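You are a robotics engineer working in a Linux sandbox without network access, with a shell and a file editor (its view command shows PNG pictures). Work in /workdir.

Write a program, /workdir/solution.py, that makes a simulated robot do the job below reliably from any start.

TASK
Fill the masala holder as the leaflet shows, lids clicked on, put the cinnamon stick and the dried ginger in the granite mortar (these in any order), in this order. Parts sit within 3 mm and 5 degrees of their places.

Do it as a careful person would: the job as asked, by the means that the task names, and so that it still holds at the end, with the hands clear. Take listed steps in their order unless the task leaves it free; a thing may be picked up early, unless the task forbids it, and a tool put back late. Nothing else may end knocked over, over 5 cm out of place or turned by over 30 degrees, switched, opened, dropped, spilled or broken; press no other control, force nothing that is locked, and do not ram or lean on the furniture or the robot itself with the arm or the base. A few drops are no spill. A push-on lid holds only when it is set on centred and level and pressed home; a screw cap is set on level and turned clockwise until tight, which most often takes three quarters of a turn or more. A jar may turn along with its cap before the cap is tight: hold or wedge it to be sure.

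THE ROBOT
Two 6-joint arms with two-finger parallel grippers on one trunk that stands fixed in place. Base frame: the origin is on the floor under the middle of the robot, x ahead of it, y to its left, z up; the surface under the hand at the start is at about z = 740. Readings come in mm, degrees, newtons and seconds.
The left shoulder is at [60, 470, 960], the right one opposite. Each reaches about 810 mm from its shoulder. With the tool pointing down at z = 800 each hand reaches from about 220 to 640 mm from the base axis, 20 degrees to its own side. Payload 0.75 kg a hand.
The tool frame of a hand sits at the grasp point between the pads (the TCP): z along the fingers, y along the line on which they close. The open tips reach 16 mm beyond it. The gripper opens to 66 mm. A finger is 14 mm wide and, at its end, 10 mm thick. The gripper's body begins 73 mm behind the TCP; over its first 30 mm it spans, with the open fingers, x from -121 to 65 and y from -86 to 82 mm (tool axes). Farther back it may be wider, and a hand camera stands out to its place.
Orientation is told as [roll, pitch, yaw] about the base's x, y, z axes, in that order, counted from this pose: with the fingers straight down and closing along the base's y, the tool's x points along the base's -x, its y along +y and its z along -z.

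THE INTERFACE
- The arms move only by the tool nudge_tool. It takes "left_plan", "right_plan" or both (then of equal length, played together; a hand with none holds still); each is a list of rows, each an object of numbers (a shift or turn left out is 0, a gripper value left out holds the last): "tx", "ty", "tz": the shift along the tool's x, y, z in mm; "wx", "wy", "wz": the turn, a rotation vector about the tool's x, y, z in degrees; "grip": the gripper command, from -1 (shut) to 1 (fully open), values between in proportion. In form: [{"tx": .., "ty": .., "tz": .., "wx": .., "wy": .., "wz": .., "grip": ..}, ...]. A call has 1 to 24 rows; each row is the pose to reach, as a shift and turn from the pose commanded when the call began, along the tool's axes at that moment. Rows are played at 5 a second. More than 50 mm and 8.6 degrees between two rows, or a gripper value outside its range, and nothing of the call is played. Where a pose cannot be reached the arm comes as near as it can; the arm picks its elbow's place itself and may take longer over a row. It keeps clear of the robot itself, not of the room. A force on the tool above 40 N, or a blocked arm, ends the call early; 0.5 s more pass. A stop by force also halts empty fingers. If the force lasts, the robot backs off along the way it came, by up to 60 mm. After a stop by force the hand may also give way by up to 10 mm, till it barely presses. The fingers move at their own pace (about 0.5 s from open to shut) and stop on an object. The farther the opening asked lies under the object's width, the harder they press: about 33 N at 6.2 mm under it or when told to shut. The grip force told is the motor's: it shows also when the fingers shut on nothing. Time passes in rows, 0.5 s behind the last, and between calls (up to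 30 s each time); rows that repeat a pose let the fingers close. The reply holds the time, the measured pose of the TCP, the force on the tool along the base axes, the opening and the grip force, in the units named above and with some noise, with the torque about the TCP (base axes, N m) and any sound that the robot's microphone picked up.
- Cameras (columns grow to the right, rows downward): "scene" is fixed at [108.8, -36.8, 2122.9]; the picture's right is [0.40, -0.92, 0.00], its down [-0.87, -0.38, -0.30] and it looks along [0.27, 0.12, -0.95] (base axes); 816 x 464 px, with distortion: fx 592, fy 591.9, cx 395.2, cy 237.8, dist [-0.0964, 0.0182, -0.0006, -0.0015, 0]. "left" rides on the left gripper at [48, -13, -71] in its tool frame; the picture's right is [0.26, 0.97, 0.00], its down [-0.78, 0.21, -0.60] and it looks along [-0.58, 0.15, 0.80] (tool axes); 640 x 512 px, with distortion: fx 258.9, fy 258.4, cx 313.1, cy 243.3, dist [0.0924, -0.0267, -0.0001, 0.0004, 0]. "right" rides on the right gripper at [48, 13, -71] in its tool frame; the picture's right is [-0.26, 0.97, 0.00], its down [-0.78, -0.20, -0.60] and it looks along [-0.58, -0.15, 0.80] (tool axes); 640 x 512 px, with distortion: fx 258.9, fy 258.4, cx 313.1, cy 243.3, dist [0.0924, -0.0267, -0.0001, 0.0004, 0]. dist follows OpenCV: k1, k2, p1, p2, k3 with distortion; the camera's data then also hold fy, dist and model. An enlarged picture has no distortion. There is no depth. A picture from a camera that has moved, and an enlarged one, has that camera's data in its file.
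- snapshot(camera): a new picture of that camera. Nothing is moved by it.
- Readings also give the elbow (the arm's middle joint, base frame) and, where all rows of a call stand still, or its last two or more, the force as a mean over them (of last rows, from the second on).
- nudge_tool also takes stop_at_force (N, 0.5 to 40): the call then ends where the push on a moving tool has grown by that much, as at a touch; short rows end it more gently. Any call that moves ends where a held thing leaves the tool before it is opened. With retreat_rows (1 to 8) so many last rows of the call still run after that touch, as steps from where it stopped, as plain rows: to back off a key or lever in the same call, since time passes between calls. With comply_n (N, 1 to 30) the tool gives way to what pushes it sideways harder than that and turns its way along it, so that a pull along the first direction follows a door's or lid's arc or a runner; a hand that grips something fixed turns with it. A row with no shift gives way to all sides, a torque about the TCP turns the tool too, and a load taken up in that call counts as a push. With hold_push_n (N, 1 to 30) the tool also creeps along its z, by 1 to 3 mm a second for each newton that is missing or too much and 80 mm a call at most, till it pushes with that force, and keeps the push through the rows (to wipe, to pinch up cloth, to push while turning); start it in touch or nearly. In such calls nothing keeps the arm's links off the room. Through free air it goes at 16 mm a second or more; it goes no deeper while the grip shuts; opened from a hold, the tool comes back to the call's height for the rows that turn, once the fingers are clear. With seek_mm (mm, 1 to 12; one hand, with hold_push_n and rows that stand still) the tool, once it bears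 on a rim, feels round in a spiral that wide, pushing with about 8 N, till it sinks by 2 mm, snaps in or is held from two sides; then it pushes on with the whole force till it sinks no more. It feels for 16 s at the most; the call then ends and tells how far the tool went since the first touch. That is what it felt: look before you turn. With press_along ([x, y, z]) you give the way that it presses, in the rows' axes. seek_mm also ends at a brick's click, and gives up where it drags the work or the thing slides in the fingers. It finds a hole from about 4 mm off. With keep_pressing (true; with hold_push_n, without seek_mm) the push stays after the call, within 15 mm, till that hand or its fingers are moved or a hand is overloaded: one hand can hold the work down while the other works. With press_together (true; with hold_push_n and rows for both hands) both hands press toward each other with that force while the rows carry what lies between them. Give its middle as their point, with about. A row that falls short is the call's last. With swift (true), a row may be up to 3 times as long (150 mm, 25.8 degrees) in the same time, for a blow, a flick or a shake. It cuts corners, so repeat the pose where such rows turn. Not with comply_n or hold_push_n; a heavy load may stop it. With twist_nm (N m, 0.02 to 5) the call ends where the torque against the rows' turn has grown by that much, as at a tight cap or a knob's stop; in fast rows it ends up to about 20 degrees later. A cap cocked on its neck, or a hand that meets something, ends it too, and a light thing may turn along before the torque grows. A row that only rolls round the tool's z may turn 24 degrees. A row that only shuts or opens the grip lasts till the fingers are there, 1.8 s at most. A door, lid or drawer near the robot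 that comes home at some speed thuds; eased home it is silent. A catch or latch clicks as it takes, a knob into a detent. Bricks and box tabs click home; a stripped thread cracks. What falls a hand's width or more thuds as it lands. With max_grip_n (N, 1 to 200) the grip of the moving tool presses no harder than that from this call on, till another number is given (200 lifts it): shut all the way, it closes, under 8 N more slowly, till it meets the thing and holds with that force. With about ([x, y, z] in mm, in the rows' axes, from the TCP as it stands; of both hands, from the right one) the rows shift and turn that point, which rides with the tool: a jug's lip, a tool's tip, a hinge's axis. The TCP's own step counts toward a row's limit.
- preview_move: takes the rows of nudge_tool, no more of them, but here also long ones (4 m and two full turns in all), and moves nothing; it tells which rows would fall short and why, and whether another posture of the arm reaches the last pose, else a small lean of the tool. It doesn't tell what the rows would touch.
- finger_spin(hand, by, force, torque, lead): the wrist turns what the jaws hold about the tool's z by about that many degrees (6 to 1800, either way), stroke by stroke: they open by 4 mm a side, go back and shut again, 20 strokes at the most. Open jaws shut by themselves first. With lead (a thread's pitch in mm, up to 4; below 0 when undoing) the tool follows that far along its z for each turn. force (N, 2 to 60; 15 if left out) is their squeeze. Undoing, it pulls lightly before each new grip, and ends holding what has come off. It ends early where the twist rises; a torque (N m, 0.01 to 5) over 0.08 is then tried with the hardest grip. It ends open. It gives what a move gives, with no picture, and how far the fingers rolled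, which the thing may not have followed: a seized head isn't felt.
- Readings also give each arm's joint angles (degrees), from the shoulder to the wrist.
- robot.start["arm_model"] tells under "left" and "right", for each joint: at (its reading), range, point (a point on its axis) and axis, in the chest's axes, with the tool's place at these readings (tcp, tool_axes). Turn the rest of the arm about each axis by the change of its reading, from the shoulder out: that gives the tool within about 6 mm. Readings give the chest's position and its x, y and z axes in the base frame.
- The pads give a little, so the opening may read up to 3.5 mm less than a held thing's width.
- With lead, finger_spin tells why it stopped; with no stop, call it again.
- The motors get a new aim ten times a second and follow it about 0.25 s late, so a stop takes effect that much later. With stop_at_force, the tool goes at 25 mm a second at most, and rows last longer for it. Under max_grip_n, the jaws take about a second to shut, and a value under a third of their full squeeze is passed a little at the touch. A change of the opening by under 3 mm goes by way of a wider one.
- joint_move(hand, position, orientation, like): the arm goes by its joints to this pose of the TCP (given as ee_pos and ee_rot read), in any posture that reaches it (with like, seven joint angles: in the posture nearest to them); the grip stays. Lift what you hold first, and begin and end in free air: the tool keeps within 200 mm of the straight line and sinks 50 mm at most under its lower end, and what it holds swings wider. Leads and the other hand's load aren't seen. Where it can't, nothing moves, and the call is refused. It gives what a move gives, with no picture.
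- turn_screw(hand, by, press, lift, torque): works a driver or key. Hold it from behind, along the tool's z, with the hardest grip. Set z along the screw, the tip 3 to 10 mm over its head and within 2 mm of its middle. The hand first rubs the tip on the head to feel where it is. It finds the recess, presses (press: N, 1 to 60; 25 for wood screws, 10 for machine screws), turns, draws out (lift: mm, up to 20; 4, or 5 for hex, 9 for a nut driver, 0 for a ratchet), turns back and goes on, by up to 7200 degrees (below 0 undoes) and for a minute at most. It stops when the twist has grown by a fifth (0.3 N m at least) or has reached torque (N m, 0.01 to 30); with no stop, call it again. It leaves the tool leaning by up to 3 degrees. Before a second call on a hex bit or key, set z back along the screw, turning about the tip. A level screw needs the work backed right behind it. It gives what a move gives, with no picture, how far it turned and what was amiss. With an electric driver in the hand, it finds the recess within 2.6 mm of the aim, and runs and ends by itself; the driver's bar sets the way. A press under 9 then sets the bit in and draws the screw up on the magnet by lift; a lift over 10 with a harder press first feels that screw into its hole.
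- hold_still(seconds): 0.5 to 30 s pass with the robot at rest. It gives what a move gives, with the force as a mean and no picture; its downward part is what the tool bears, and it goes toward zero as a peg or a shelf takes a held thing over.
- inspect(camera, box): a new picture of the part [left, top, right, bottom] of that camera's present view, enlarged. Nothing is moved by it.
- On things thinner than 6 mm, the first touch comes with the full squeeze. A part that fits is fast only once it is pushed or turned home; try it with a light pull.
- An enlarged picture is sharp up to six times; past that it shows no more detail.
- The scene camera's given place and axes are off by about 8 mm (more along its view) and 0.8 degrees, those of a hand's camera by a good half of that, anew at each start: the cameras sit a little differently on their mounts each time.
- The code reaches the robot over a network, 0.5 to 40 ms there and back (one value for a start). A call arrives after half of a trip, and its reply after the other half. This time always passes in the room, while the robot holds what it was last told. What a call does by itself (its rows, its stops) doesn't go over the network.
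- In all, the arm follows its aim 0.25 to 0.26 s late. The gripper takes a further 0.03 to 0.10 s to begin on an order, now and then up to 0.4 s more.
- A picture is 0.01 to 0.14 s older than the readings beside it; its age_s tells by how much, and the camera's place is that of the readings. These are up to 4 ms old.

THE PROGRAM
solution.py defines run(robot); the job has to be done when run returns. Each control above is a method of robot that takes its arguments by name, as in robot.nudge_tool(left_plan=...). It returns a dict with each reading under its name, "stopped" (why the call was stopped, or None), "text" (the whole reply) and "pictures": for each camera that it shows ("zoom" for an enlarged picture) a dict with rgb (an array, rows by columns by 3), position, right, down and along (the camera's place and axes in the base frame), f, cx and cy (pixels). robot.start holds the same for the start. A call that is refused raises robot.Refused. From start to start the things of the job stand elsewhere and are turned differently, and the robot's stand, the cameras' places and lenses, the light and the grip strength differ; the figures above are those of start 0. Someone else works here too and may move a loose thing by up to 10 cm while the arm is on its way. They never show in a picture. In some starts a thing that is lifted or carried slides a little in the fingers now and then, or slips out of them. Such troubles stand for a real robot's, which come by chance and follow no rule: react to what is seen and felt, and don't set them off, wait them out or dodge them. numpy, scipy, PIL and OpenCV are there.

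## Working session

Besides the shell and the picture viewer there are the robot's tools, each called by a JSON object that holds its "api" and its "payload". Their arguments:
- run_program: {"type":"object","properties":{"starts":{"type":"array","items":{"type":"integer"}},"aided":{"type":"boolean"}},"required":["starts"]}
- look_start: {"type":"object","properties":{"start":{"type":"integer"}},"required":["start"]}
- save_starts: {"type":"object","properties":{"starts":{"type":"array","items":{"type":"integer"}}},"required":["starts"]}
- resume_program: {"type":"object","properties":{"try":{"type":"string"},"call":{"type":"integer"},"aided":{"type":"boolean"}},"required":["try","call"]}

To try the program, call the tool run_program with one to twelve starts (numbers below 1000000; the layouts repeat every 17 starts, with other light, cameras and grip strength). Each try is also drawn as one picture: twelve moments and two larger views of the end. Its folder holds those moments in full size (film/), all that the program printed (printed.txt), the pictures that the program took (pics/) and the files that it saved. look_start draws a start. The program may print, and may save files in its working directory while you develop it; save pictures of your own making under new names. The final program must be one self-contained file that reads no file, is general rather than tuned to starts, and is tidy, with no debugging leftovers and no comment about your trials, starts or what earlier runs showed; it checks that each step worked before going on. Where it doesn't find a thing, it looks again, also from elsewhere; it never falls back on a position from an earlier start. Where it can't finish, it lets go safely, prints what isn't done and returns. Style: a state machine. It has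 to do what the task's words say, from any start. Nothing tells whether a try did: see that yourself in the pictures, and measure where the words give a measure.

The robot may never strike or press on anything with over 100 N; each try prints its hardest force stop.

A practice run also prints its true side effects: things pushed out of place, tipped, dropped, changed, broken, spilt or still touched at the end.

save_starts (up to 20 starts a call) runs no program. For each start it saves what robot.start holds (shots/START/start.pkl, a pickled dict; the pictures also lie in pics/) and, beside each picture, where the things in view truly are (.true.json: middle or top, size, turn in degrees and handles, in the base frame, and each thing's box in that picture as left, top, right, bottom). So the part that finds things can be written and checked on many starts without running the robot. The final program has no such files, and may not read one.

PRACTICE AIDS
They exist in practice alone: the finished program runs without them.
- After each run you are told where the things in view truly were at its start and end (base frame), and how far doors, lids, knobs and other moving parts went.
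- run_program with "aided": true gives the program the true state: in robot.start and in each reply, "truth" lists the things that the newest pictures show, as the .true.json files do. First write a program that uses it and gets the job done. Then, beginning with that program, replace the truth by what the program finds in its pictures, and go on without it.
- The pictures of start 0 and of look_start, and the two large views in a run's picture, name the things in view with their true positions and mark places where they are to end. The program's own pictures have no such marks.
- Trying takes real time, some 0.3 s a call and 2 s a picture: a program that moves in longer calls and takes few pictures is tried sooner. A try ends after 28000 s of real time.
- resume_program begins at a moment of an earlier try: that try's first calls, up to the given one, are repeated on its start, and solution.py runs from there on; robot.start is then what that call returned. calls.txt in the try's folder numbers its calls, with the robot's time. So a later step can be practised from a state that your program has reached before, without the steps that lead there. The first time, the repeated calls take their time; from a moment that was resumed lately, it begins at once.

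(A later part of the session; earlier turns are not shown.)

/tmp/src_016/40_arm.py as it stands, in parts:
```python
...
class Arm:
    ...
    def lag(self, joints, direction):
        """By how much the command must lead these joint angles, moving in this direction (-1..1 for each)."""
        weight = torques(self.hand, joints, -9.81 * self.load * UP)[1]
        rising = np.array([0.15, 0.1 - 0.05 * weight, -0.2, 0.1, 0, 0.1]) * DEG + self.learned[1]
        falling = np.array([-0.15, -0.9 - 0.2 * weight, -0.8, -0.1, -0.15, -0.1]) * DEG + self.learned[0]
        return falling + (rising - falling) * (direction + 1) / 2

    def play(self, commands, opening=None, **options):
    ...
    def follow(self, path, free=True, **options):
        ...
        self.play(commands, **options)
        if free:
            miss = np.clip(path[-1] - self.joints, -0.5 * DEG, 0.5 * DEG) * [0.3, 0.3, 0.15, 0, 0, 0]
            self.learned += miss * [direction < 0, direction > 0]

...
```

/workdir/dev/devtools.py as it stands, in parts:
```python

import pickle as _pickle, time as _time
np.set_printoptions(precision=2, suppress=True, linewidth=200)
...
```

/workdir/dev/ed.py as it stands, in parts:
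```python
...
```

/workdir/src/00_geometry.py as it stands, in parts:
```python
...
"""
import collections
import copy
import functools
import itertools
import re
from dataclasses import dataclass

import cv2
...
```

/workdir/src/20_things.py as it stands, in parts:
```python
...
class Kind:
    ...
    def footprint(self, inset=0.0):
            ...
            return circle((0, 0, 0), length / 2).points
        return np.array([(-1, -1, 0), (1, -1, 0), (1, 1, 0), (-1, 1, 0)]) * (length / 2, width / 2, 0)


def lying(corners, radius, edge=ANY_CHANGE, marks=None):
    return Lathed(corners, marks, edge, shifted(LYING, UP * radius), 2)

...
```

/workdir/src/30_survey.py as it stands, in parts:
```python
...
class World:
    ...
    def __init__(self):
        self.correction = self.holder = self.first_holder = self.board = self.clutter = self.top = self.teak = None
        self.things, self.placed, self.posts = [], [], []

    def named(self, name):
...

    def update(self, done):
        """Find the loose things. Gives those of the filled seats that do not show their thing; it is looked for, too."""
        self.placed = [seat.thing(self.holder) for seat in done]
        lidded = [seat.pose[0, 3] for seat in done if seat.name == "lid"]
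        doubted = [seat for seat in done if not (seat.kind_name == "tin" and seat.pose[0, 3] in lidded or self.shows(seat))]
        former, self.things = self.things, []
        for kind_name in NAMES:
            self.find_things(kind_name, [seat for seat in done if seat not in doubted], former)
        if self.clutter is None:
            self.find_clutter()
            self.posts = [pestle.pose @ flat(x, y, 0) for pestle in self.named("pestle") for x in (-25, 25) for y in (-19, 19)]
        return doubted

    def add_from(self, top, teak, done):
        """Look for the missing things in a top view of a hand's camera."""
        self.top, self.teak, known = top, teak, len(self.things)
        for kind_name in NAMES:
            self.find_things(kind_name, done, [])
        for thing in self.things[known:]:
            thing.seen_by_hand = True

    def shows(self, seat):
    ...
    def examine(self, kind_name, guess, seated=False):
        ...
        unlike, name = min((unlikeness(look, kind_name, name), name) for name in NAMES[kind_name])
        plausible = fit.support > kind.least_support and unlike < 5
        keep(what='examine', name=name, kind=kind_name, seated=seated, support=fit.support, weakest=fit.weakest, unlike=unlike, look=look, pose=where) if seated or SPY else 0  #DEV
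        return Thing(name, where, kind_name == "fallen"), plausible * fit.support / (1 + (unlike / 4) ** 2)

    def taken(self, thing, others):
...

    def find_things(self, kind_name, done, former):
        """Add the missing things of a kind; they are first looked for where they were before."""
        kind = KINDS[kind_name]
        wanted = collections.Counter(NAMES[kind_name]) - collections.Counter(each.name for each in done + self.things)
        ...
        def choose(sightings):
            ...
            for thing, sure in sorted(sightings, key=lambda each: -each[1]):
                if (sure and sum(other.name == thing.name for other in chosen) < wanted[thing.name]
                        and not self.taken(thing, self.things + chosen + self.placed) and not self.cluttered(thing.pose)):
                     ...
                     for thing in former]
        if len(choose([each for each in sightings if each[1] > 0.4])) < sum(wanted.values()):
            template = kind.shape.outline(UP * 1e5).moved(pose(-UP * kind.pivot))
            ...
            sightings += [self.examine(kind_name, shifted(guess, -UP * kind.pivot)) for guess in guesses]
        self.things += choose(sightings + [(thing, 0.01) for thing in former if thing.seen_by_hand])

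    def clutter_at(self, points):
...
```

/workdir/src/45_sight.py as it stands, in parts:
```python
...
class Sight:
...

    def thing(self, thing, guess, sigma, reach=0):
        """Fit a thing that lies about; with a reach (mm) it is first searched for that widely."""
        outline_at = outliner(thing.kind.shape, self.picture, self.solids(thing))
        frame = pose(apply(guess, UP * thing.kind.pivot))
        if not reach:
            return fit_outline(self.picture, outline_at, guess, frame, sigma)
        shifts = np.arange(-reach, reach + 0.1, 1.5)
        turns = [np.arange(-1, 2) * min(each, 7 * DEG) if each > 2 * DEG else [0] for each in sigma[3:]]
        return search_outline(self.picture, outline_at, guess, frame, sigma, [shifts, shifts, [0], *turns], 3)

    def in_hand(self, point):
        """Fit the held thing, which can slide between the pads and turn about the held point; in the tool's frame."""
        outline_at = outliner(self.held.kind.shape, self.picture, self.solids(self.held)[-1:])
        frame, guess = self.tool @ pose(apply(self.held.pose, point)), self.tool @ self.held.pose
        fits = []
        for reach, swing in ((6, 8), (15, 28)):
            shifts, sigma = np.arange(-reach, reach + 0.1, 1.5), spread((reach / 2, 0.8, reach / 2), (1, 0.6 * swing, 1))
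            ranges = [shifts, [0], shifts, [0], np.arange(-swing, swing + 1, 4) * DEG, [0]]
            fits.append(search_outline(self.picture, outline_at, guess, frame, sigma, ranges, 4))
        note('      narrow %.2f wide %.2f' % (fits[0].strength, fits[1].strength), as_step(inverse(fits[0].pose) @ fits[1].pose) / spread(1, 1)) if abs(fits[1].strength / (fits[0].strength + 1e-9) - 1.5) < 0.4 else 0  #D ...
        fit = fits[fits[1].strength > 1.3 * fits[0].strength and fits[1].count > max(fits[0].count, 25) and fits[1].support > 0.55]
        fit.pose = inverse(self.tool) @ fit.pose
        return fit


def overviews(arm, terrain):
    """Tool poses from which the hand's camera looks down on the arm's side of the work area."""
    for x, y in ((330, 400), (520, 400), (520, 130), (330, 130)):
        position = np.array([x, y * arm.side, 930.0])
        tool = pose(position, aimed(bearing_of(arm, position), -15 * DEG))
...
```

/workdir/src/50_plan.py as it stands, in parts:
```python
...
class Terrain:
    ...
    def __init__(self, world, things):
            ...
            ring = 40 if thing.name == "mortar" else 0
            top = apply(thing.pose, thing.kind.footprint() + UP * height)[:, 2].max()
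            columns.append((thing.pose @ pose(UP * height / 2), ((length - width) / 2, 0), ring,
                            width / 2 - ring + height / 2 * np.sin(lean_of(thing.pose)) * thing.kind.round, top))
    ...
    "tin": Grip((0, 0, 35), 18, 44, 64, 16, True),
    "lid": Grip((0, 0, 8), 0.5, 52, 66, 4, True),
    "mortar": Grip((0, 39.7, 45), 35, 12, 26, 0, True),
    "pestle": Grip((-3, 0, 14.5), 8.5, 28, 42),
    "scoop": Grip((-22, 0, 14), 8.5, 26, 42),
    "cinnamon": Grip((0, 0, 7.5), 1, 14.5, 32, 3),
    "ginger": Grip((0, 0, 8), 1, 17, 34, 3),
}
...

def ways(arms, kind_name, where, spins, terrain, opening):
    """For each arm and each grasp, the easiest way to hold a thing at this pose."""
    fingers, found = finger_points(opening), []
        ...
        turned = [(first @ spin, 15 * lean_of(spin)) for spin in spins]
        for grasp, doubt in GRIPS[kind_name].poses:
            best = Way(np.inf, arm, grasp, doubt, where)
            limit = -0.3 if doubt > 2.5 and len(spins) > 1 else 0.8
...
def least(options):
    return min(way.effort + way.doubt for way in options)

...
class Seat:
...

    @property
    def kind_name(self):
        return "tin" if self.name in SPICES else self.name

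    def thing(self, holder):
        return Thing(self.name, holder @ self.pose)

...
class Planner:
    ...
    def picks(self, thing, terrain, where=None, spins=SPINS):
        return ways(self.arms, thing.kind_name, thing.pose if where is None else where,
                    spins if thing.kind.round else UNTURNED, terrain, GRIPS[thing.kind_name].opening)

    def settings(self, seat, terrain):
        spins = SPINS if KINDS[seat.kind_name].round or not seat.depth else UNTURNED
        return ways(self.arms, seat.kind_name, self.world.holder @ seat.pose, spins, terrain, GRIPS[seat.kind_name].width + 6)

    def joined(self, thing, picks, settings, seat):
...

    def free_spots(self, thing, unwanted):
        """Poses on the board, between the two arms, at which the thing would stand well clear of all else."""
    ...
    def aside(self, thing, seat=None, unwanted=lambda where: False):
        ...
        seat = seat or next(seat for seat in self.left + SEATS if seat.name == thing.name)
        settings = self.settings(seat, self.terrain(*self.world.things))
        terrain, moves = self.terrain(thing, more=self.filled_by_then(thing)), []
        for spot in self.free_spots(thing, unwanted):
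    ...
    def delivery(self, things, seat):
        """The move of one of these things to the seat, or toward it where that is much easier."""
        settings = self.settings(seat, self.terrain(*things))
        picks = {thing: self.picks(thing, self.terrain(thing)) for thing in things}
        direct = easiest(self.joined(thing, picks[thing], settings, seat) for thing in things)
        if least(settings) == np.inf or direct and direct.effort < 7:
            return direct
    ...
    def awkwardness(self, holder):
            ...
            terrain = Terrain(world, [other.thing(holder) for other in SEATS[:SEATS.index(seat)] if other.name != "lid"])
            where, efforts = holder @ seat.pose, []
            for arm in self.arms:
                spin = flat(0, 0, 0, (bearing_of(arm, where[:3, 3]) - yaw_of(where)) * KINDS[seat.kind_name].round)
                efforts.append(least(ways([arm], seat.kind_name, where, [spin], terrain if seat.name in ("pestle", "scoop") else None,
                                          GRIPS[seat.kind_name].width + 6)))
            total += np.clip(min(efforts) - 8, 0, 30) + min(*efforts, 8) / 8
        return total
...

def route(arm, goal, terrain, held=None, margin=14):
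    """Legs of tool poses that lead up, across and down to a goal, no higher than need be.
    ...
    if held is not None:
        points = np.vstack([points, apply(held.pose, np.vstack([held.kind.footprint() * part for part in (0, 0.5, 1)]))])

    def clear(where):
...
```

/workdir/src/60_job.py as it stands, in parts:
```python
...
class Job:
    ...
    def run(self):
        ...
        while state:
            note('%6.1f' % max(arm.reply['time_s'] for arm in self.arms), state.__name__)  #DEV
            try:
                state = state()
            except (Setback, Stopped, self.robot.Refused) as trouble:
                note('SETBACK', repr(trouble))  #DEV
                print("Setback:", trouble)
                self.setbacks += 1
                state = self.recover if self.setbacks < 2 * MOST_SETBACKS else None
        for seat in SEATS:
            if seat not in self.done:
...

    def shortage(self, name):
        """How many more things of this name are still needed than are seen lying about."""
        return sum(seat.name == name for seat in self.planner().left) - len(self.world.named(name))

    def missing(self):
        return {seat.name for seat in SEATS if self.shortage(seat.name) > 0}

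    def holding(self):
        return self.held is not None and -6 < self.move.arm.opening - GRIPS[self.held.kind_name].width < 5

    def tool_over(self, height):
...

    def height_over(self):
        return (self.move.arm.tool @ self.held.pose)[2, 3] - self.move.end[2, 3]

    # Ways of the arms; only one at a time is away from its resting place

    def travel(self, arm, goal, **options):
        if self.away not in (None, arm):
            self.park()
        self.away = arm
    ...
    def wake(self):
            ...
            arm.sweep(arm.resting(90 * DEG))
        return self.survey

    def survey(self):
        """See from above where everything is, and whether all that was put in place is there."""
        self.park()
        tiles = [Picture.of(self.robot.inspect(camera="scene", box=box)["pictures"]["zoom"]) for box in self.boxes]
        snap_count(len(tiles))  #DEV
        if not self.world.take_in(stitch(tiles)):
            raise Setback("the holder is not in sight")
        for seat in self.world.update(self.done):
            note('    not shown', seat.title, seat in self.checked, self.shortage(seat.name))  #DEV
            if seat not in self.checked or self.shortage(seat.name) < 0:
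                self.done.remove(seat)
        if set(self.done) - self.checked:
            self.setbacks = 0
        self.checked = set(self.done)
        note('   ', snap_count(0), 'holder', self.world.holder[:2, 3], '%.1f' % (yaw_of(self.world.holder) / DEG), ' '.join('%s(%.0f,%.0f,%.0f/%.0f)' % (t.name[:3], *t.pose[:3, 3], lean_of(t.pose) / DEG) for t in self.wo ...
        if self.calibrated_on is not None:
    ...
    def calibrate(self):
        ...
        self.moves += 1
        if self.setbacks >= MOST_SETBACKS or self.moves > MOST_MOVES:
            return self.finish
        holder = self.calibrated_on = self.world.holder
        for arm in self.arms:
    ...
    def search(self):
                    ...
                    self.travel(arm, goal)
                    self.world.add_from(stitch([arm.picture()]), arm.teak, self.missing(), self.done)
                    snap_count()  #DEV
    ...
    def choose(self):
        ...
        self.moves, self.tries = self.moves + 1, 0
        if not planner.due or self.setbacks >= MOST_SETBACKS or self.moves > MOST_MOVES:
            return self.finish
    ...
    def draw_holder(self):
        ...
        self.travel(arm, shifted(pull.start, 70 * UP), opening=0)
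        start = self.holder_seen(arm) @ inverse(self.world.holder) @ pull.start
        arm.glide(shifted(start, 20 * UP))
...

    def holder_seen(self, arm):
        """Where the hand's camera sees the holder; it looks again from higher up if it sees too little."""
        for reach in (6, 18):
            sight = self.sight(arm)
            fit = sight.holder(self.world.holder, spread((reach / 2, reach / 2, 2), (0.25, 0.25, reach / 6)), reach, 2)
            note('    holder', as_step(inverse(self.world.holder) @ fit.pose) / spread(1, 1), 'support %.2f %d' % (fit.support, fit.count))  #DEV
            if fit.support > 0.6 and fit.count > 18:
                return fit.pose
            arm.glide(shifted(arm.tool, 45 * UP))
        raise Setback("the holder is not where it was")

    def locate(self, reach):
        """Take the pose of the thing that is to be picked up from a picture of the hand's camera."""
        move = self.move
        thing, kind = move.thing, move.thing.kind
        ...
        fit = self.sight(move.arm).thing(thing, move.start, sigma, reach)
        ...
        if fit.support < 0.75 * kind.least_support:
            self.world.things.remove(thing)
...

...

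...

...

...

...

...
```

```bash
cd /workdir && cat > /tmp/e.py <<'EOF'
from ed import sub
import re
sub('00_geometry.py',('import collections\n','import collections\nimport contextlib\n'))
sub('30_survey.py',
('''        self.things, self.placed, self.posts = [], [], []
''','''        self.things, self.placed, self.posts, self.not_there = [], [], [], []
'''),
('''    def update(self, done):
        """Find the loose things. Gives those of the filled seats that do not show their thing; it is looked for, too."""
        self.placed = [seat.thing(self.holder) for seat in done]
        lidded = [seat.pose[0, 3] for seat in done if seat.name == "lid"]
        doubted = [seat for seat in done if not (seat.kind_name == "tin" and seat.pose[0, 3] in lidded or self.shows(seat))]
        former, self.things = self.things, []
        for kind_name in NAMES:
            self.find_things(kind_name, [seat for seat in done if seat not in doubted], former)
        if self.clutter is None:
            self.find_clutter()
            self.posts = [pestle.pose @ flat(x, y, 0) for pestle in self.named("pestle") for x in (-25, 25) for y in (-19, 19)]
        return doubted
''','''    def update(self, done, checked):
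        """Find the loose things, and give those of the seats that are indeed filled.

        A seat that has been checked before counts as filled unless its thing is clearly seen elsewhere.
        """
        lidded = [seat.pose[0, 3] for seat in done if seat.name == "lid"]
        shown = [seat for seat in done if seat.kind_name == "tin" and seat.pose[0, 3] in lidded or self.shows(seat)]
        filled = [seat for seat in done if seat in shown or seat in checked]
        note('    not shown', [(seat.title, seat in checked) for seat in done if seat not in shown]) if len(shown) < len(done) else 0  #DEV
        self.placed = [seat.thing(self.holder) for seat in filled]
        former, self.things = self.things, []
        for kind_name in NAMES:
            self.find_things(kind_name, filled, former)
        for seat in [seat for seat in filled if seat not in shown]:
            others = [other for other in filled if other is not seat]
            if any(self.find_things(kind_name, others, [], 0.6) for kind_name in NAMES if seat.name in NAMES[kind_name]):
                filled = others
        if self.clutter is None:
            self.find_clutter()
            self.posts = [pestle.pose @ flat(x, y, 0) for pestle in self.named("pestle") for x in (-25, 25) for y in (-19, 19)]
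        return filled
'''),
('''        self.top, self.teak, known = top, teak, len(self.things)
        for kind_name in NAMES:
            self.find_things(kind_name, done, [])
        for thing in self.things[known:]:
            thing.seen_by_hand = True
''','''        self.top, self.teak = top, teak
        for kind_name in NAMES:
            for thing in self.find_things(kind_name, done, [], 0.4):
                thing.seen_by_hand = True
'''),
('''        plausible = fit.support > kind.least_support and unlike < 5
''','''        plausible = fit.support > kind.least_support * (0.7 if seated else 1) and unlike < 4.3
        sure = plausible * (fit.support + fit.weakest) / 2 / (1 + (unlike / 4) ** 2)
'''),
('''        return Thing(name, where, kind_name == "fallen"), plausible * fit.support / (1 + (unlike / 4) ** 2)
''','''        sure *= 0.6 ** sum(thing.name == name and apart(thing.pose, where) < 8 for thing in self.not_there if not seated)
        return Thing(name, where, kind_name == "fallen"), sure
'''),
('''    def find_things(self, kind_name, done, former):
        """Add the missing things of a kind; they are first looked for where they were before."""
''','''    def find_things(self, kind_name, done, former, least=0.22):
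        """Add and give the missing things of a kind; they are first looked for where they were before."""
'''),
('''                if (sure and sum(''','''                if (sure >= least and sum('''),
('''        if len(choose([each for each in sightings if each[1] > 0.4])) < sum(wanted.values()):''',
 '''        if len(choose([each for each in sightings if each[1] > 1.3 * kind.least_support - 0.1])) < sum(wanted.values()):'''),
('''        self.things += choose(sightings + [(thing, 0.01) for thing in former if thing.seen_by_hand])
''','''        found = choose(sightings + [(thing, 0.55) for thing in former if thing.seen_by_hand])
        self.things += found
        return found
'''))

sub('40_arm.py',
('''        weight = torques(self.hand, joints, -9.81 * self.load * UP)[1]
''','''        load = -9.81 * self.load * UP
        weight, sag = torques(self.hand, joints, load)[1], torques(self.hand, joints, load, own_weight=False) / STIFFNESS
'''),
('''(direction + 1) / 2
''','''(direction + 1) / 2 - sag
'''),
('''        if free:
''','''        keep(what='miss', hand=self.hand, free=free, load=self.load, direction=direction, miss=path[-1] - self.joints, dz=(self.tool - self.model.tool(path[-1], self.load))[:3, 3], joints=self.joints, time=self.reply['time_s'])  #DEV
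        if free:
'''))

s=open('/workdir/src/45_sight.py').read()
a=s.index('    def thing(self'); b=s.index('def overviews')
s=s[:a]+'''    def thing(self, thing, guess, sigma, reach=0):
        """Fit a thing that lies about; with a reach (mm) it is first searched for that widely."""
        picture = self.picture.halved() if thing.kind.close_up else self.picture
        outline_at = outliner(thing.kind.near, picture, self.solids(thing))
        frame = pose(apply(guess, UP * thing.kind.pivot))
        if not reach:
            return fit_outline(picture, outline_at, guess, frame, sigma)
        shifts = np.arange(-reach, reach + 0.1, 1.5)
        turns = [np.arange(-1, 2) * min(each, 7 * DEG) if each > 2 * DEG else [0] for each in sigma[3:]]
        return search_outline(picture, outline_at, guess, frame, sigma, [shifts, shifts, [0], *turns], 3)

    def in_hand(self, point):
        """Fit the held thing, which can slide between the pads and turn about the held point; in the tool's frame."""
        picture = self.picture.halved()
        outline_at = outliner(self.held.kind.near, picture, self.solids(self.held)[-1:])
        frame, guess = self.tool @ pose(apply(self.held.pose, point)), self.tool @ self.held.pose
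        best = fit_outline(picture, outline_at, guess, frame, spread((1.5, 0.8, 1.5), (1.2, 2.5, 1)), reaches=(4, 3, 2, 2))
        for reach, swing in ((7.5, 12), (24, 68)):
            shifts, sigma = np.arange(-reach, reach + 0.1, 1.5), spread((reach / 2, 1, reach / 2), (1.5, 0.6 * swing, 1))
            ranges = [shifts, [0], shifts, [0], np.arange(-swing, swing + 1, 4) * DEG, [0]]
            fit = search_outline(picture, outline_at, guess, frame, sigma, ranges)
            if fit.count > 40 and fit.support > 0.6 and fit.strength * fit.visible > 1.25 * best.strength * best.visible:
                note('      wider', reach, '%.2f %d from %.2f %d' % (fit.support, fit.count, best.support, best.count))  #DEV
                best = fit
        best.pose = inverse(self.tool) @ best.pose
        return best


'''+s[b:]
open('/workdir/src/45_sight.py','w').write(s)

sub('50_plan.py',
('''    "lid": Grip((0, 0, 8), 0.5, 52, 66, 4, True),''','''    "fallen": Grip((8, 0, 22), 12, 44, 64),
    "lid": Grip((0, 0, 8), 2.5, 52, 66, 4, True),'''),
('''Grip((-3, 0, 14.5), 8.5, 28, 42)''','''Grip((-3, 0, 14.5), 10.5, 28, 42)'''),
('''Grip((-22, 0, 14), 8.5, 26, 42)''','''Grip((-22, 0, 14), 10, 26, 42)'''),
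('''Grip((0, 0, 7.5), 1, 14.5, 32, 3)''','''Grip((0, 0, 7.5), 2.5, 14.5, 32, 3)'''),
('''Grip((0, 0, 8), 1, 17, 34, 3)''','''Grip((0, 0, 8), 2.5, 17, 34, 3)'''),
('''def ways(arms, kind_name, where, spins, terrain, opening):
    """For each arm and each grasp, the easiest way to hold a thing at this pose."""''',
'''def ways(arms, grasps, where, spins, terrain, opening):
    """For each arm and each of the grasps, the easiest way to hold a thing at this pose."""'''),
('''        for grasp, doubt in GRIPS[kind_name].poses:
''','''        for grasp, doubt in grasps:
'''),
('''        return ways(self.arms, thing.kind_name, thing.pose if where is None else where,
                    spins if thing.kind.round else UNTURNED, terrain, GRIPS[thing.kind_name].opening)
''','''        grip = GRIPS[thing.kind_name]
        return ways(self.arms, grip.poses, thing.pose if where is None else where, spins if grip.round else UNTURNED,
                    terrain, grip.opening)
'''),
('''        spins = SPINS if KINDS[seat.kind_name].round or not seat.depth else UNTURNED
        return ways(self.arms, seat.kind_name, self.world.holder @ seat.pose, spins, terrain, GRIPS[seat.kind_name].width + 6)
''','''        grip = GRIPS[seat.kind_name]
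        return ways(self.arms, grip.poses, self.world.holder @ seat.pose, seat.spins, terrain, grip.width + 6)

    def rightings(self, thing):
        """The ways to stand a fallen tin up on a free spot."""
        grasps = [(RIGHTED @ grasp, 0) for grasp, _ in GRIPS["fallen"].poses]
        options = [ways(self.arms, grasps, spot, SPINS[::2] + TIPPED[::2], self.terrain(thing), GRIPS["fallen"].opening)
                   for spot in self.free_spots(thing)[::24]]
        best = [min(each, key=lambda way: way.effort) for each in zip(*options)]
        return [replace(way, where=way.where @ RIGHTED) for way in best]

    def landing(self, arm, held, places, spins):
        """The pose, at one of these places, at which a thing is easiest to set down as it is held; or None."""
        options = [way for where in places
                   for way in ways([arm], [(inverse(held.pose), 0)], where, spins, self.terrain(), arm.opening + 6)]
        return min((way for way in options if way.effort < np.inf), key=lambda way: way.effort, default=None)
'''),
('''    def thing(self, holder):
''','''    @property
    def spins(self):
        return SPINS if KINDS[self.kind_name].round or not self.depth else UNTURNED

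    def thing(self, holder):
'''),
('''    def free_spots(self, thing, unwanted):''','''    def free_spots(self, thing, unwanted=lambda where: False):'''),
('''        settings = self.settings(seat, self.terrain(*self.world.things))
''','''        settings = self.rightings(thing) if thing.fallen else self.settings(seat, self.terrain(*self.world.things))
'''),
('''        settings = self.settings(seat, self.terrain(*things))
        picks = {thing: self.picks(thing, self.terrain(thing)) for thing in things}
        direct = easiest(self.joined(thing, picks[thing], settings, seat) for thing in things)
''','''        fallen = things[0].fallen
        settings = self.rightings(things[0]) if fallen else self.settings(seat, self.terrain(*things))
        picks = {thing: self.picks(thing, self.terrain(thing)) for thing in things}
        direct = easiest(self.joined(thing, picks[thing], settings, None if fallen else seat) for thing in things)
'''),
('''    return min(way.effort + way.doubt for way in options)''','''    return min((way.effort + way.doubt for way in options), default=np.inf)'''),
('''                efforts.append(least(ways([arm], seat.kind_name, where, [spin], terrain if seat.name in ("pestle", "scoop") else None,
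                                          GRIPS[seat.kind_name].width + 6)))
''','''                efforts.append(least(ways([arm], grip.poses, where, [spin], None if grip.round else terrain, grip.width + 6)))
'''),
('''            where, efforts = holder @ seat.pose, []
''','''            where, grip, efforts = holder @ seat.pose, GRIPS[seat.kind_name], []
'''),
('''* KINDS[seat.kind_name].round)
''','''* grip.round)
'''),
('''def route(arm, goal, terrain, held=None, margin=14):''','''def route(arm, goal, terrain, held=None):'''),
('''        points = np.vstack([points, apply(held.pose, np.vstack([held.kind.footprint() * part for part in (0, 0.5, 1)]))])
''','''        corners = [held.kind.footprint() * part + UP * held.kind.size[2] * top for part, top in ((0, 0), (0.5, 0), (1, 0), (1, 1))]
        points = np.vstack([points, apply(held.pose, np.vstack(corners))])
    margin = 22 if held is None else 28
'''))
sub('00_geometry.py',('from dataclasses import dataclass\n','from dataclasses import dataclass, replace\n'))
EOF
./py /tmp/e.py; sed -n 1,200p dev/t_plan.py
```

```text
from tops import *
import time,sys,os,copy
class FakeArm:
    def __init__(s,h): s.hand=h; s.model=Calibration(h,np.eye(4)); s.side=SIDES[h]
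if os.path.exists('/tmp/worlds.pkl'): W=pickle.load(open('/tmp/worlds.pkl','rb'))
else:
    W={}
    for s in range(17):
        top,T=top_of(s); w=World(); w.take_in(top); w.update([]); w.top=None; W[s]=w
    pickle.dump(W,open('/tmp/worlds.pkl','wb'))
arms=[FakeArm(h) for h in SIDES]
def simulate(w):
    w.first_holder=w.holder; done=[]; out=[]
    for _ in range(40):
        P=Planner(arms,w,done)
        if not P.due: break
        pull=P.pull() if not done else None
        m=P.room_for(pull) if pull else P.next_move()
        if pull and not m:
            out.append('PULL %s %s -> %s awk %.0f>%.0f'%(pull.arm.hand,(pull.end-pull.start)[:2,3].round(),(as_step(inverse(w.holder)@pull.holder)/spread(1,1))[[0,1,5]].round(),P.awkwardness(w.holder),P.awkwardness(pull.holder))); w.holder=pull.holder; continue
        if m is None:
            out.append('NONE:'+','.join(x.name+' %.1f'%least(P.settings(x,P.terrain())) for x in P.due)+str([(t.pose[:3,3].round().tolist(),float(least(P.picks(t,P.terrain(t))))) for t in w.things if t.name in [x.name for x in P.due]])); done+=P.due; w.things=[t for t in w.things if t.name not in [x.name for x in P.due]]; continue
        tilt=np.arcsin(-m.grasp[2,0])/DEG
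        out.append('%s%s %s%.0f/%.0f'%('' if m.seat else '>',m.thing.name[:3],m.arm.hand[0].upper(),tilt,m.effort))
        m.thing.pose=m.end if m.seat else levelled(m.end,746)
        if m.seat: done.append(m.seat); w.things.remove(m.thing)
    return out
if __name__=='__main__':
  for s in map(int,sys.argv[1:]):
    t0=time.time(); out=simulate(copy.deepcopy(W[s]))
    print(s,'%.0fs'%(time.time()-t0),'|'.join(out),flush=True)
```

```bash
cd /workdir && cat > /tmp/e.py <<'EOF'
from ed import sub
sub('50_plan.py',('Grip((0, 0, 8), 2.5, 52','Grip((0, 0, 8), 0.5, 52'),('Grip((0, 0, 7.5), 2.5,','Grip((0, 0, 7.5), 1.5,'),('Grip((0, 0, 8), 2.5, 17','Grip((0, 0, 8), 1.5, 17'),
('''        """The pose, at one of these places, at which a thing is easiest to set down as it is held; or None."""''',
 '''        """The easiest way to set a thing down at one of these places as it is held; or None."""'''))
sub('30_survey.py',('each[1] > 1.3 * kind.least_support - 0.1','each[1] > kind.least_support'))
sub('60_job.py',
('''            except (Setback, Stopped, self.robot.Refused) as trouble:
                note('SETBACK', repr(trouble))  #DEV
                print("Setback:", trouble)
                self.setbacks += 1
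                state = self.recover if self.setbacks < 2 * MOST_SETBACKS else None
''','''            except Exception as trouble:
                note('SETBACK', repr(trouble), '' if isinstance(trouble, (Setback, Stopped)) else _traceback.format_exc())  #DEV
                print("Setback:", trouble)
                self.setbacks += 1
                state = self.recover if self.setbacks < MOST_SETBACKS else self.give_up
                if self.setbacks > MOST_SETBACKS + 2:
                    break
'''),
('''            note('%6.1f' % max(arm.reply['time_s'] for arm in self.arms), state.__name__)  #DEV
''','''            note('%6.1f' % max(arm.reply['time_s'] for arm in self.arms), state.__name__)  #DEV
            keep(what='state', name=state.__name__, wall=_time.time(), cpu=_time.process_time(), time=max(arm.reply['time_s'] for arm in self.arms))  #DEV
'''),
('''        return self.held is not None and -6 < self.move.arm.opening - GRIPS[self.held.kind_name].width < 5
''','''        return self.held is not None and self.move.arm.opening > 4
'''),
('''    def height_over(self):
        return (self.move.arm.tool @ self.held.pose)[2, 3] - self.move.end[2, 3]
''','''    def height_over(self):
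        return (self.move.arm.tool @ self.held.pose)[2, 3] - self.move.end[2, 3]

    def least_height(self, gap):
        """The height over its place down to which the held thing can go with the fingers this far off the ground."""
        fingers = apply(self.tool_over(0), finger_points(self.move.arm.opening))
        return max((self.world.surface(fingers) + gap - fingers[:, 2]).max(), -2)
'''),
('''        for seat in self.world.update(self.done):
            note('    not shown', seat.title, seat in self.checked, self.shortage(seat.name))  #DEV
            if seat not in self.checked or self.shortage(seat.name) < 0:
                self.done.remove(seat)
''','''        self.done = self.world.update(self.done, self.checked)
'''),
("(t.name[:3], *t.pose","(t.name[:3] + '!' * t.fallen, *t.pose"),
('''        if self.setbacks >= MOST_SETBACKS or self.moves > MOST_MOVES:
            return self.finish
''','''        if self.moves > MOST_MOVES:
            return self.finish
'''),
('arm.teak, self.missing(), self.done)','arm.teak, self.done)'),
('if not planner.due or self.setbacks >= MOST_SETBACKS or self.moves','if not planner.due or self.moves'),
('''        start = self.holder_seen(arm) @ inverse''','''        start = self.holder_seen(arm, self.sight(arm))[0] @ inverse'''),
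('''    def holder_seen(self, arm):
        """Where the hand's camera sees the holder; it looks again from higher up if it sees too little."""
        for reach in (6, 18):
            sight = self.sight(arm)
''','''    def holder_seen(self, arm, sight):
        """Where the hand's camera sees the holder, and in which sight; if need be it looks again from higher up."""
        for reach in (6, 18):
            if reach > 6:
                arm.glide(shifted(arm.tool, 45 * UP))
                sight = self.sight(arm)
'''),
('''                return fit.pose
            arm.glide(shifted(arm.tool, 45 * UP))
''','''                return fit.pose, sight
'''),
('''        """Take the pose of the thing that is to be picked up from a picture of the hand's camera."""
''','''        """Take the pose of the thing that is to be picked up from a picture of the hand's camera, if it is in it."""
'''),
('''        if fit.support < 0.75 * kind.least_support:
            self.world.things.remove(thing)
            raise Setback(f"the {thing.title} is not where it was")
        thing.pose = move.start = fit.pose
        return move.start @ move.grasp

    def approach(self):
        move = self.move
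        goal = move.start @ move.grasp
        self.travel(move.arm, shifted(goal, UP * max(BOARD_TOP + 88 - goal[2, 3], 45)),
                    opening=GRIPS[move.thing.kind_name].opening)
        room, first_look = joint_room(move.arm.model.rough_joints(self.locate(9))), not move.thing.measured
        move.thing.measured = True
        return self.choose if room < -0.3 * DEG or first_look and move.effort > 25 else self.grasp
''','''        found = fit.support > max(0.85 * kind.least_support, 0.4) and fit.weakest > 0.2
        if found:
            thing.pose = move.start = fit.pose
        return found

    def approach(self):
        """Go over the thing and find it there; if it is not found, look once more from farther back."""
        move = self.move
        arm, thing, planned = move.arm, move.thing, move.start
        goal = move.start @ move.grasp
        hover = shifted(goal, UP * max(BOARD_TOP + 88 - goal[2, 3], 45))
        self.travel(arm, hover, opening=GRIPS[thing.kind_name].opening)
        if not self.locate(9):
            arm.glide(shifted(hover, 35 * UP - rot_z(bearing_of(arm, goal[:3, 3])) @ (25, 0, 0)))
            if not self.locate(18):
                self.world.things.remove(thing)
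                self.world.not_there.append(thing)
                raise Setback(f"the {thing.title} is not where it was")
            self.travel(arm, shifted(move.start @ move.grasp, UP * (hover - goal)[2, 3]))
        out_of_reach = joint_room(arm.model.rough_joints(move.start @ move.grasp)) < -0.3 * DEG
        rethink = apart(planned, move.start) > 9 or move.effort > 25 and not thing.measured
        thing.measured = True
        return self.choose if out_of_reach or rethink else self.grasp
'''),
("support %.2f %d' % (lean_of(fit.pose) / DEG, lean_of(move.start) / DEG, wrap(yaw_of(fit.pose) - yaw_of(move.start)) / DEG, fit.support, fit.count)",
 "support %.2f %.2f %d' % (lean_of(fit.pose) / DEG, lean_of(move.start) / DEG, wrap(yaw_of(fit.pose) - yaw_of(move.start)) / DEG, fit.support, fit.weakest, fit.count)"),
('''        goal = self.locate(0)
''','''        if not self.locate(0) and not self.locate(4.5):
            raise Setback(f"the {thing.title} is no longer in sight")
        goal = move.start @ move.grasp
'''),
('''        arm.grip(0)
''','''        arm.relax()
        arm.grip(0)
'''),
('''        self.held = Thing(thing.name, where)
        if not self.holding():
            raise Setback(f"the {thing.title} is not between the fingers")
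        arm.load = thing.kind.mass
''','''        if not -7 < arm.opening - grip.width < 5:
            raise Setback(f"the {thing.title} is not between the fingers")
        self.held, arm.load = replace(thing, pose=where), thing.kind.mass
'''),
('self.tool_over(18 + (move.seat.depth if move.seat else 0))','self.tool_over(28 + (move.seat.depth if move.seat else 0))'),
('''        if fit.support > 0.7 * self.held.kind.least_support:
            self.held.pose = fit.pose
        if joint_room(arm.model.rough_joints(self.tool_over(0))) < -1.5 * DEG:
            if seat is not None:
                raise Setback(f"the {self.held.title} has shifted in the fingers")
            where = planned @ self.held.pose
            lowest = apply(where, self.held.kind.footprint(2))[:, 2].min()
            move.end = shifted(where, UP * (self.world.surface(where[:3, 3]) - lowest))
        if seat is None:
            return self.set_down
        holder = self.holder_seen(arm)
''','''        if fit.support > 0.4:
            self.held.pose = fit.pose
        elif fit.visible > 50 and seat and seat.depth:
            raise Setback(f"the {self.held.title} is not seen in the fingers")
        if np.abs(as_step(inverse(planned) @ self.tool_over(0)) / spread(8, 7)).max() > 1 and self.tries < 3:
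            return self.adapt
        if seat is None:
            return self.set_down
        holder, sight = self.holder_seen(arm, sight)
'''),
('''    def set_down(self):
        self.move.arm.glide(self.tool_over(-1), 8, free=False)
        if self.height_over() > 2.5 and self.move.seat is None:
            self.move.arm.sink(min(self.height_over(), 6))
''','''    def adapt(self):
        """The thing has shifted in the fingers: find a way to set it down as it is held now, if need be elsewhere."""
        move, held, planner = self.move, self.held, self.planner()
        self.tries += 1
        spins = SPINS if held.kind.round else UNTURNED
        way = move.seat and planner.landing(move.arm, held, [move.holder @ move.seat.pose], move.seat.spins)
        if not way:
            spots = [move.end] * (move.seat is None) + planner.free_spots(held)
            move.seat, way = None, planner.landing(move.arm, held, spots, spins + TIPPED * held.kind.round)
        if way:
            move.end = way.where
        else:
            where = move.start @ move.grasp @ held.pose
            lowest = apply(where, held.kind.corners())[:, 2].min()
            move.end = shifted(where, UP * (self.world.surface(where[:3, 3]) - lowest))
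        note('    adapt', move.seat and move.seat.title, way and way.effort, move.end[:3, 3])  #DEV
        return self.carry

    def set_down(self):
        least = max(self.least_height(-1), -1)
        self.move.arm.glide(self.tool_over(least), 8, free=False)
        if self.height_over() > least + 3.5 and self.move.seat is None:
            self.move.arm.sink(min(self.height_over() - least, 6))
'''),
('''        arm, depth = move.arm, move.seat.depth
''','''        arm, depth, least = move.arm, move.seat.depth, self.least_height(2)
'''),
('''        arm.sink(self.height_over() - depth + 7)
''','''        arm.sink(self.height_over() - max(depth - 7, least))
'''),
('''            if self.height_over() < depth - 3.5:
                arm.glide(self.tool_over(-2), 6, free=False)
''','''            if self.height_over() < max(depth - 3.5, least + 3.5):
                if self.height_over() > least + 2:
                    arm.glide(self.tool_over(least), 6, free=False)
'''),
('if self.height_over() < depth / 2 + 1:','if self.height_over() < max(depth / 2 + 1, least + 4):'),
('self.tool_over(depth + 18), 8','self.tool_over(depth + 28), 8'),
('move.thing = Thing(self.held.name, arm.tool @ self.held.pose)','move.thing = Thing(self.held.name, arm.tool @ self.held.pose, self.held.fallen)'),
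('''            return self.survey if self.world.board is not None or self.setbacks < MOST_SETBACKS else None
        holding = self.holding()
        if not holding:
            self.held, arm.load = None, 0.0
        arm.relax()
        if not holding:
            arm.grip(min(arm.opening + 12, WIDE_OPEN))
''','''            return self.survey
        arm.relax()
        holding = self.holding()
        if not holding:
            self.held, arm.load = None, 0.0
            arm.grip(min(arm.opening + 12, WIDE_OPEN))
'''),
('''            self.move.end, self.move.seat = self.move.start, None
''','''            self.move.end, self.move.seat, self.tries = self.move.start, None, 0
'''),
('''    def finish(self):
''','''    def give_up(self):
        """Lower what is still held until it touches, let go and rise."""
        arm = self.away
        if self.holding():
            corners = apply(arm.tool @ self.held.pose, self.held.kind.corners())
            with contextlib.suppress(Stopped):
                arm.glide(shifted(arm.tool, UP * (self.world.surface(corners) - corners[:, 2]).max()), 5, stop_at_force=12)
        if arm is not None:
            self.held, arm.load = None, 0.0
            arm.grip(min(arm.opening + 12, WIDE_OPEN))
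            arm.glide(shifted(arm.tool, 60 * UP), free=False)
        return self.finish

    def finish(self):
'''),
('''    def shortage(self, name):
        """How many more things of this name are still needed than are seen lying about."""
        return sum(seat.name == name for seat in self.planner().left) - len(self.world.named(name))

    def missing(self):
        return {seat.name for seat in SEATS if self.shortage(seat.name) > 0}
''','''    def missing(self):
        """The names of which more things are still needed than are seen lying about."""
        names = [seat.name for seat in self.planner().left]
        return {name for name in names if names.count(name) > len(self.world.named(name))}
'''))
sub('20_things.py',
('''        return np.array([(-1, -1, 0), (1, -1, 0), (1, 1, 0), (-1, 1, 0)]) * (length / 2, width / 2, 0)
''','''        return np.array([(-1, -1, 0), (1, -1, 0), (1, 1, 0), (-1, 1, 0)]) * (length / 2, width / 2, 0)

    def corners(self):
        return np.vstack([self.footprint(), self.footprint() + UP * self.size[2]])
'''))
sub('50_plan.py',
('''        corners = [held.kind.footprint() * part + UP * held.kind.size[2] * top for part, top in ((0, 0), (0.5, 0), (1, 0), (1, 1))]
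        points = np.vstack([points, apply(held.pose, np.vstack(corners))])
''','''        points = np.vstack([points, *(apply(held.pose, held.kind.corners() * (part, part, 1)) for part in (0, 0.5, 1))])
'''),
('''            top = apply(thing.pose, thing.kind.footprint() + UP * height)[:, 2].max()
''','''            top = apply(thing.pose, thing.kind.corners())[:, 2].max()
'''))
EOF
./py /tmp/e.py; sed -i 's/^import pickle as _pickle, time as _time/import pickle as _pickle, time as _time, traceback as _traceback/' dev/devtools.py; sed -i 's/w.update(\[\])/w.update([],set())/' dev/t_plan.py /tmp/t6.py; rm /tmp/worlds.pkl; ./py dev/t_plan.py 0 1 2 3 4 5 6 7 8 > /tmp/o1.txt & sleep 45;  ./py dev/t_plan.py 9 10 11 12 13 14 15 16; wait; cat /tmp/o1.txt
```

```text
9 34s pep L16/3|tea L35/4|car L8/1|clo L0/1|lid L16/2|lid L30/4|lid L8/1|lid L35/9|mor R39/5|pes R8/3|sco R8/3|cin L0/2|gin L0/3
10 73s >gin R0/4|PULL left [-62. -28.] -> [-36. -18.  10.] awk 39>3|tea L39/5|pep L24/3|car L30/3|clo L8/1|lid L35/5|lid L24/4|lid L8/2|lid L0/1|mor R0/0|>pes R0/14|pes R30/9|sco R16/5|>cin L0/10|cin R16/6|gin R0/2
11 78s >lid L42/16|>gin R35/11|pep L39/7|car L24/3|clo L8/1|>tea L30/8|tea R8/1|lid R24/3|lid L24/3|lid L8/2|>lid L0/6|lid R16/2|mor R24/3|pes R0/3|sco R30/8|cin L0/2|gin L0/3
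12 47s pep R24/3|car L24/3|>tea L0/5|tea R16/1|clo L30/3|lid L35/5|lid L24/3|>lid L0/6|lid R16/2|lid L35/5|mor R24/3|pes R8/3|sco R0/2|cin L8/3|gin L0/3
13 38s tea L45/9|pep L30/5|car L16/1|clo L8/1|lid L24/3|lid L39/7|lid L16/2|lid L30/5|>mor R0/11|mor L45/7|pes R24/5|sco R16/5|cin L0/2|gin L0/3
14 65s >clo L16/8|clo R35/4|car R30/3|>pep L0/5|pep R24/2|>tea L0/5|tea R16/2|lid R30/4|>lid L0/6|lid R16/2|>lid L8/5|lid R16/2|>lid L16/6|lid R8/2|mor R0/0|pes R0/3|sco R-10/3|gin R0/3|cin R0/2
Still running in the background as job /tmp/bash_jobs.1000/0095327c9392 (pid 5372).
```

```bash
cd /workdir && tail -n +7 /tmp/bash_jobs.1000/0095327c9392/stdout | tail -11; cat > /tmp/t8.py <<'EOF'
from t_plan import *
import cProfile,pstats
p=cProfile.Profile(); p.enable(); simulate(copy.deepcopy(W[12])); p.disable()
pstats.Stats(p).sort_stats('cumtime').print_stats(22)
EOF
./py /tmp/t8.py | cut -c1-140 | tail -28
```

```text
15 54s >cin R35/11|car L24/2|>pep L0/5|pep R8/1|clo L8/1|>tea L0/4|tea R0/1|lid L16/2|lid L35/4|lid L8/1|>lid L0/5|lid R0/2|mor R8/1|pes R0/3|sco R0/3|cin L0/2|>gin R0/6|gin L0/2
16 38s pep L16/4|tea L35/6|car L8/1|clo L0/1|lid L16/2|lid L30/4|lid L0/2|lid L30/5|mor R35/5|pes R8/3|>sco R-30/9|sco R0/3|>cin L24/12|cin L0/2|gin L0/2
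0 41s >lid L24/7|pep L24/3|tea R24/2|car L16/2|clo L0/1|lid L24/3|lid R24/3|lid L16/2|lid L0/2|mor R45/7|pes R16/4|sco R8/3|cin L0/2|gin L0/2
1 90s >lid L48/13|car L30/5|>pep L0/5|pep R24/2|clo L16/2|>tea L8/5|tea R8/1|lid L30/4|>lid L0/6|lid R16/2|lid L16/2|>lid L35/8|lid R8/2|mor R16/2|pes R0/3|sco R0/3|>gin R0/6|gin L0/3|cin L0/2
2 40s pep L16/2|tea L35/5|car L0/1|clo L0/1|lid L16/2|lid L30/4|lid L0/2|lid L0/2|mor R35/5|pes R8/3|sco R-20/4|cin L16/6|>gin R0/7|gin L0/2
3 54s >lid L52/17|pep L35/6|car L16/3|tea R35/6|clo L8/1|lid L39/5|lid L16/2|>lid L0/6|lid R16/2|lid L8/2|mor R30/4|pes R8/4|sco R0/3|cin L0/2|gin L0/3
4 39s pep L16/3|tea L39/7|car L8/1|clo L0/1|lid L24/3|lid L35/6|lid L8/2|lid L24/3|mor R35/5|pes R8/4|sco R0/3|>cin R0/7|cin L0/2|gin L0/3
5 50s pep L24/3|>tea L0/6|tea R24/2|car L8/2|clo L8/1|lid L24/3|lid L42/6|lid L8/2|lid L0/2|mor R45/7|pes R16/4|sco R8/3|>cin R0/6|cin L0/2|gin L8/4
6 57s >pep L0/9|pep R39/6|car L30/4|>tea L42/12|tea R24/3|clo L16/2|lid L48/8|lid L30/4|>lid L0/7|lid R30/4|lid L16/2|mor R39/6|pes R16/5|sco R8/3|>gin R0/8|gin L8/4|cin L0/3
7 47s car R30/3|clo L42/6|>pep L0/5|pep R16/1|tea R39/6|lid L35/4|lid L16/3|>lid L0/5|lid R8/2|>lid L42/14|lid R8/2|mor R8/1|pes R0/3|sco R0/3|gin R8/7|cin R8/3
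8 67s car L35/5|clo L16/3|>pep L0/5|pep R24/2|>tea L64/25|tea R8/1|lid L35/4|lid L24/2|>lid L0/6|lid R16/2|>lid L8/5|lid R8/2|mor R16/1|pes R0/3|sco R0/3|>gin R8/7|gin L0/3|cin L0/3
   Ordered by: cumulative time
   List reduced from 175 to 22 due to restriction <22>

   ncalls  tottime  percall  cumtime  percall filename:lineno(function)
        1    0.001    0.001   57.316   57.316 /workdir/dev/t_plan.py:12(simulate)
       15    0.001    0.000   57.108    3.807 /workdir/dev/sol.py:1618(next_move)
      290    5.772    0.020   56.261    0.194 /workdir/dev/sol.py:1411(ways)
      221    0.002    0.000   42.416    0.192 /workdir/dev/sol.py:1518(picks)
   242043    0.969    0.000   36.920    0.000 /workdir/dev/sol.py:1387(strain)
   338352    1.388    0.000   32.430    0.000 /workdir/dev/sol.py:1013(rough_joints)
   338352   13.882    0.000   27.776    0.000 /workdir/dev/sol.py:952(backward)
      109    0.001    0.000   24.061    0.221 /workdir/dev/sol.py:1602(urgent)
      237    0.004    0.000   24.046    0.101 /workdir/dev/sol.py:1606(<genexpr>)
       15    0.001    0.000   21.989    1.466 /workdir/dev/sol.py:1579(delivery)
       47    0.001    0.000   13.681    0.291 /workdir/dev/sol.py:1523(settings)
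    33597    0.437    0.000   13.157    0.000 /workdir/dev/sol.py:1336(hand_clearance)
    34737    8.188    0.000   11.394    0.000 /workdir/dev/sol.py:1324(clearance)
        2    0.001    0.000    9.790    4.895 /workdir/dev/sol.py:1561(aside)
36198/33210    0.138    0.000    7.045    0.000 {built-in method builtins.sorted}
       30    0.001    0.000    6.894    0.230 /workdir/dev/sol.py:1620(<lambda>)
   434661    1.040    0.000    4.211    0.000 /workdir/dev/sol.py:63(shifted)
   691232    1.141    0.000    3.739    0.000 {method 'clip' of 'numpy.generic' objects}
   438924    1.174    0.000    3.208    0.000 /workdir/dev/sol.py:28(pose)
```

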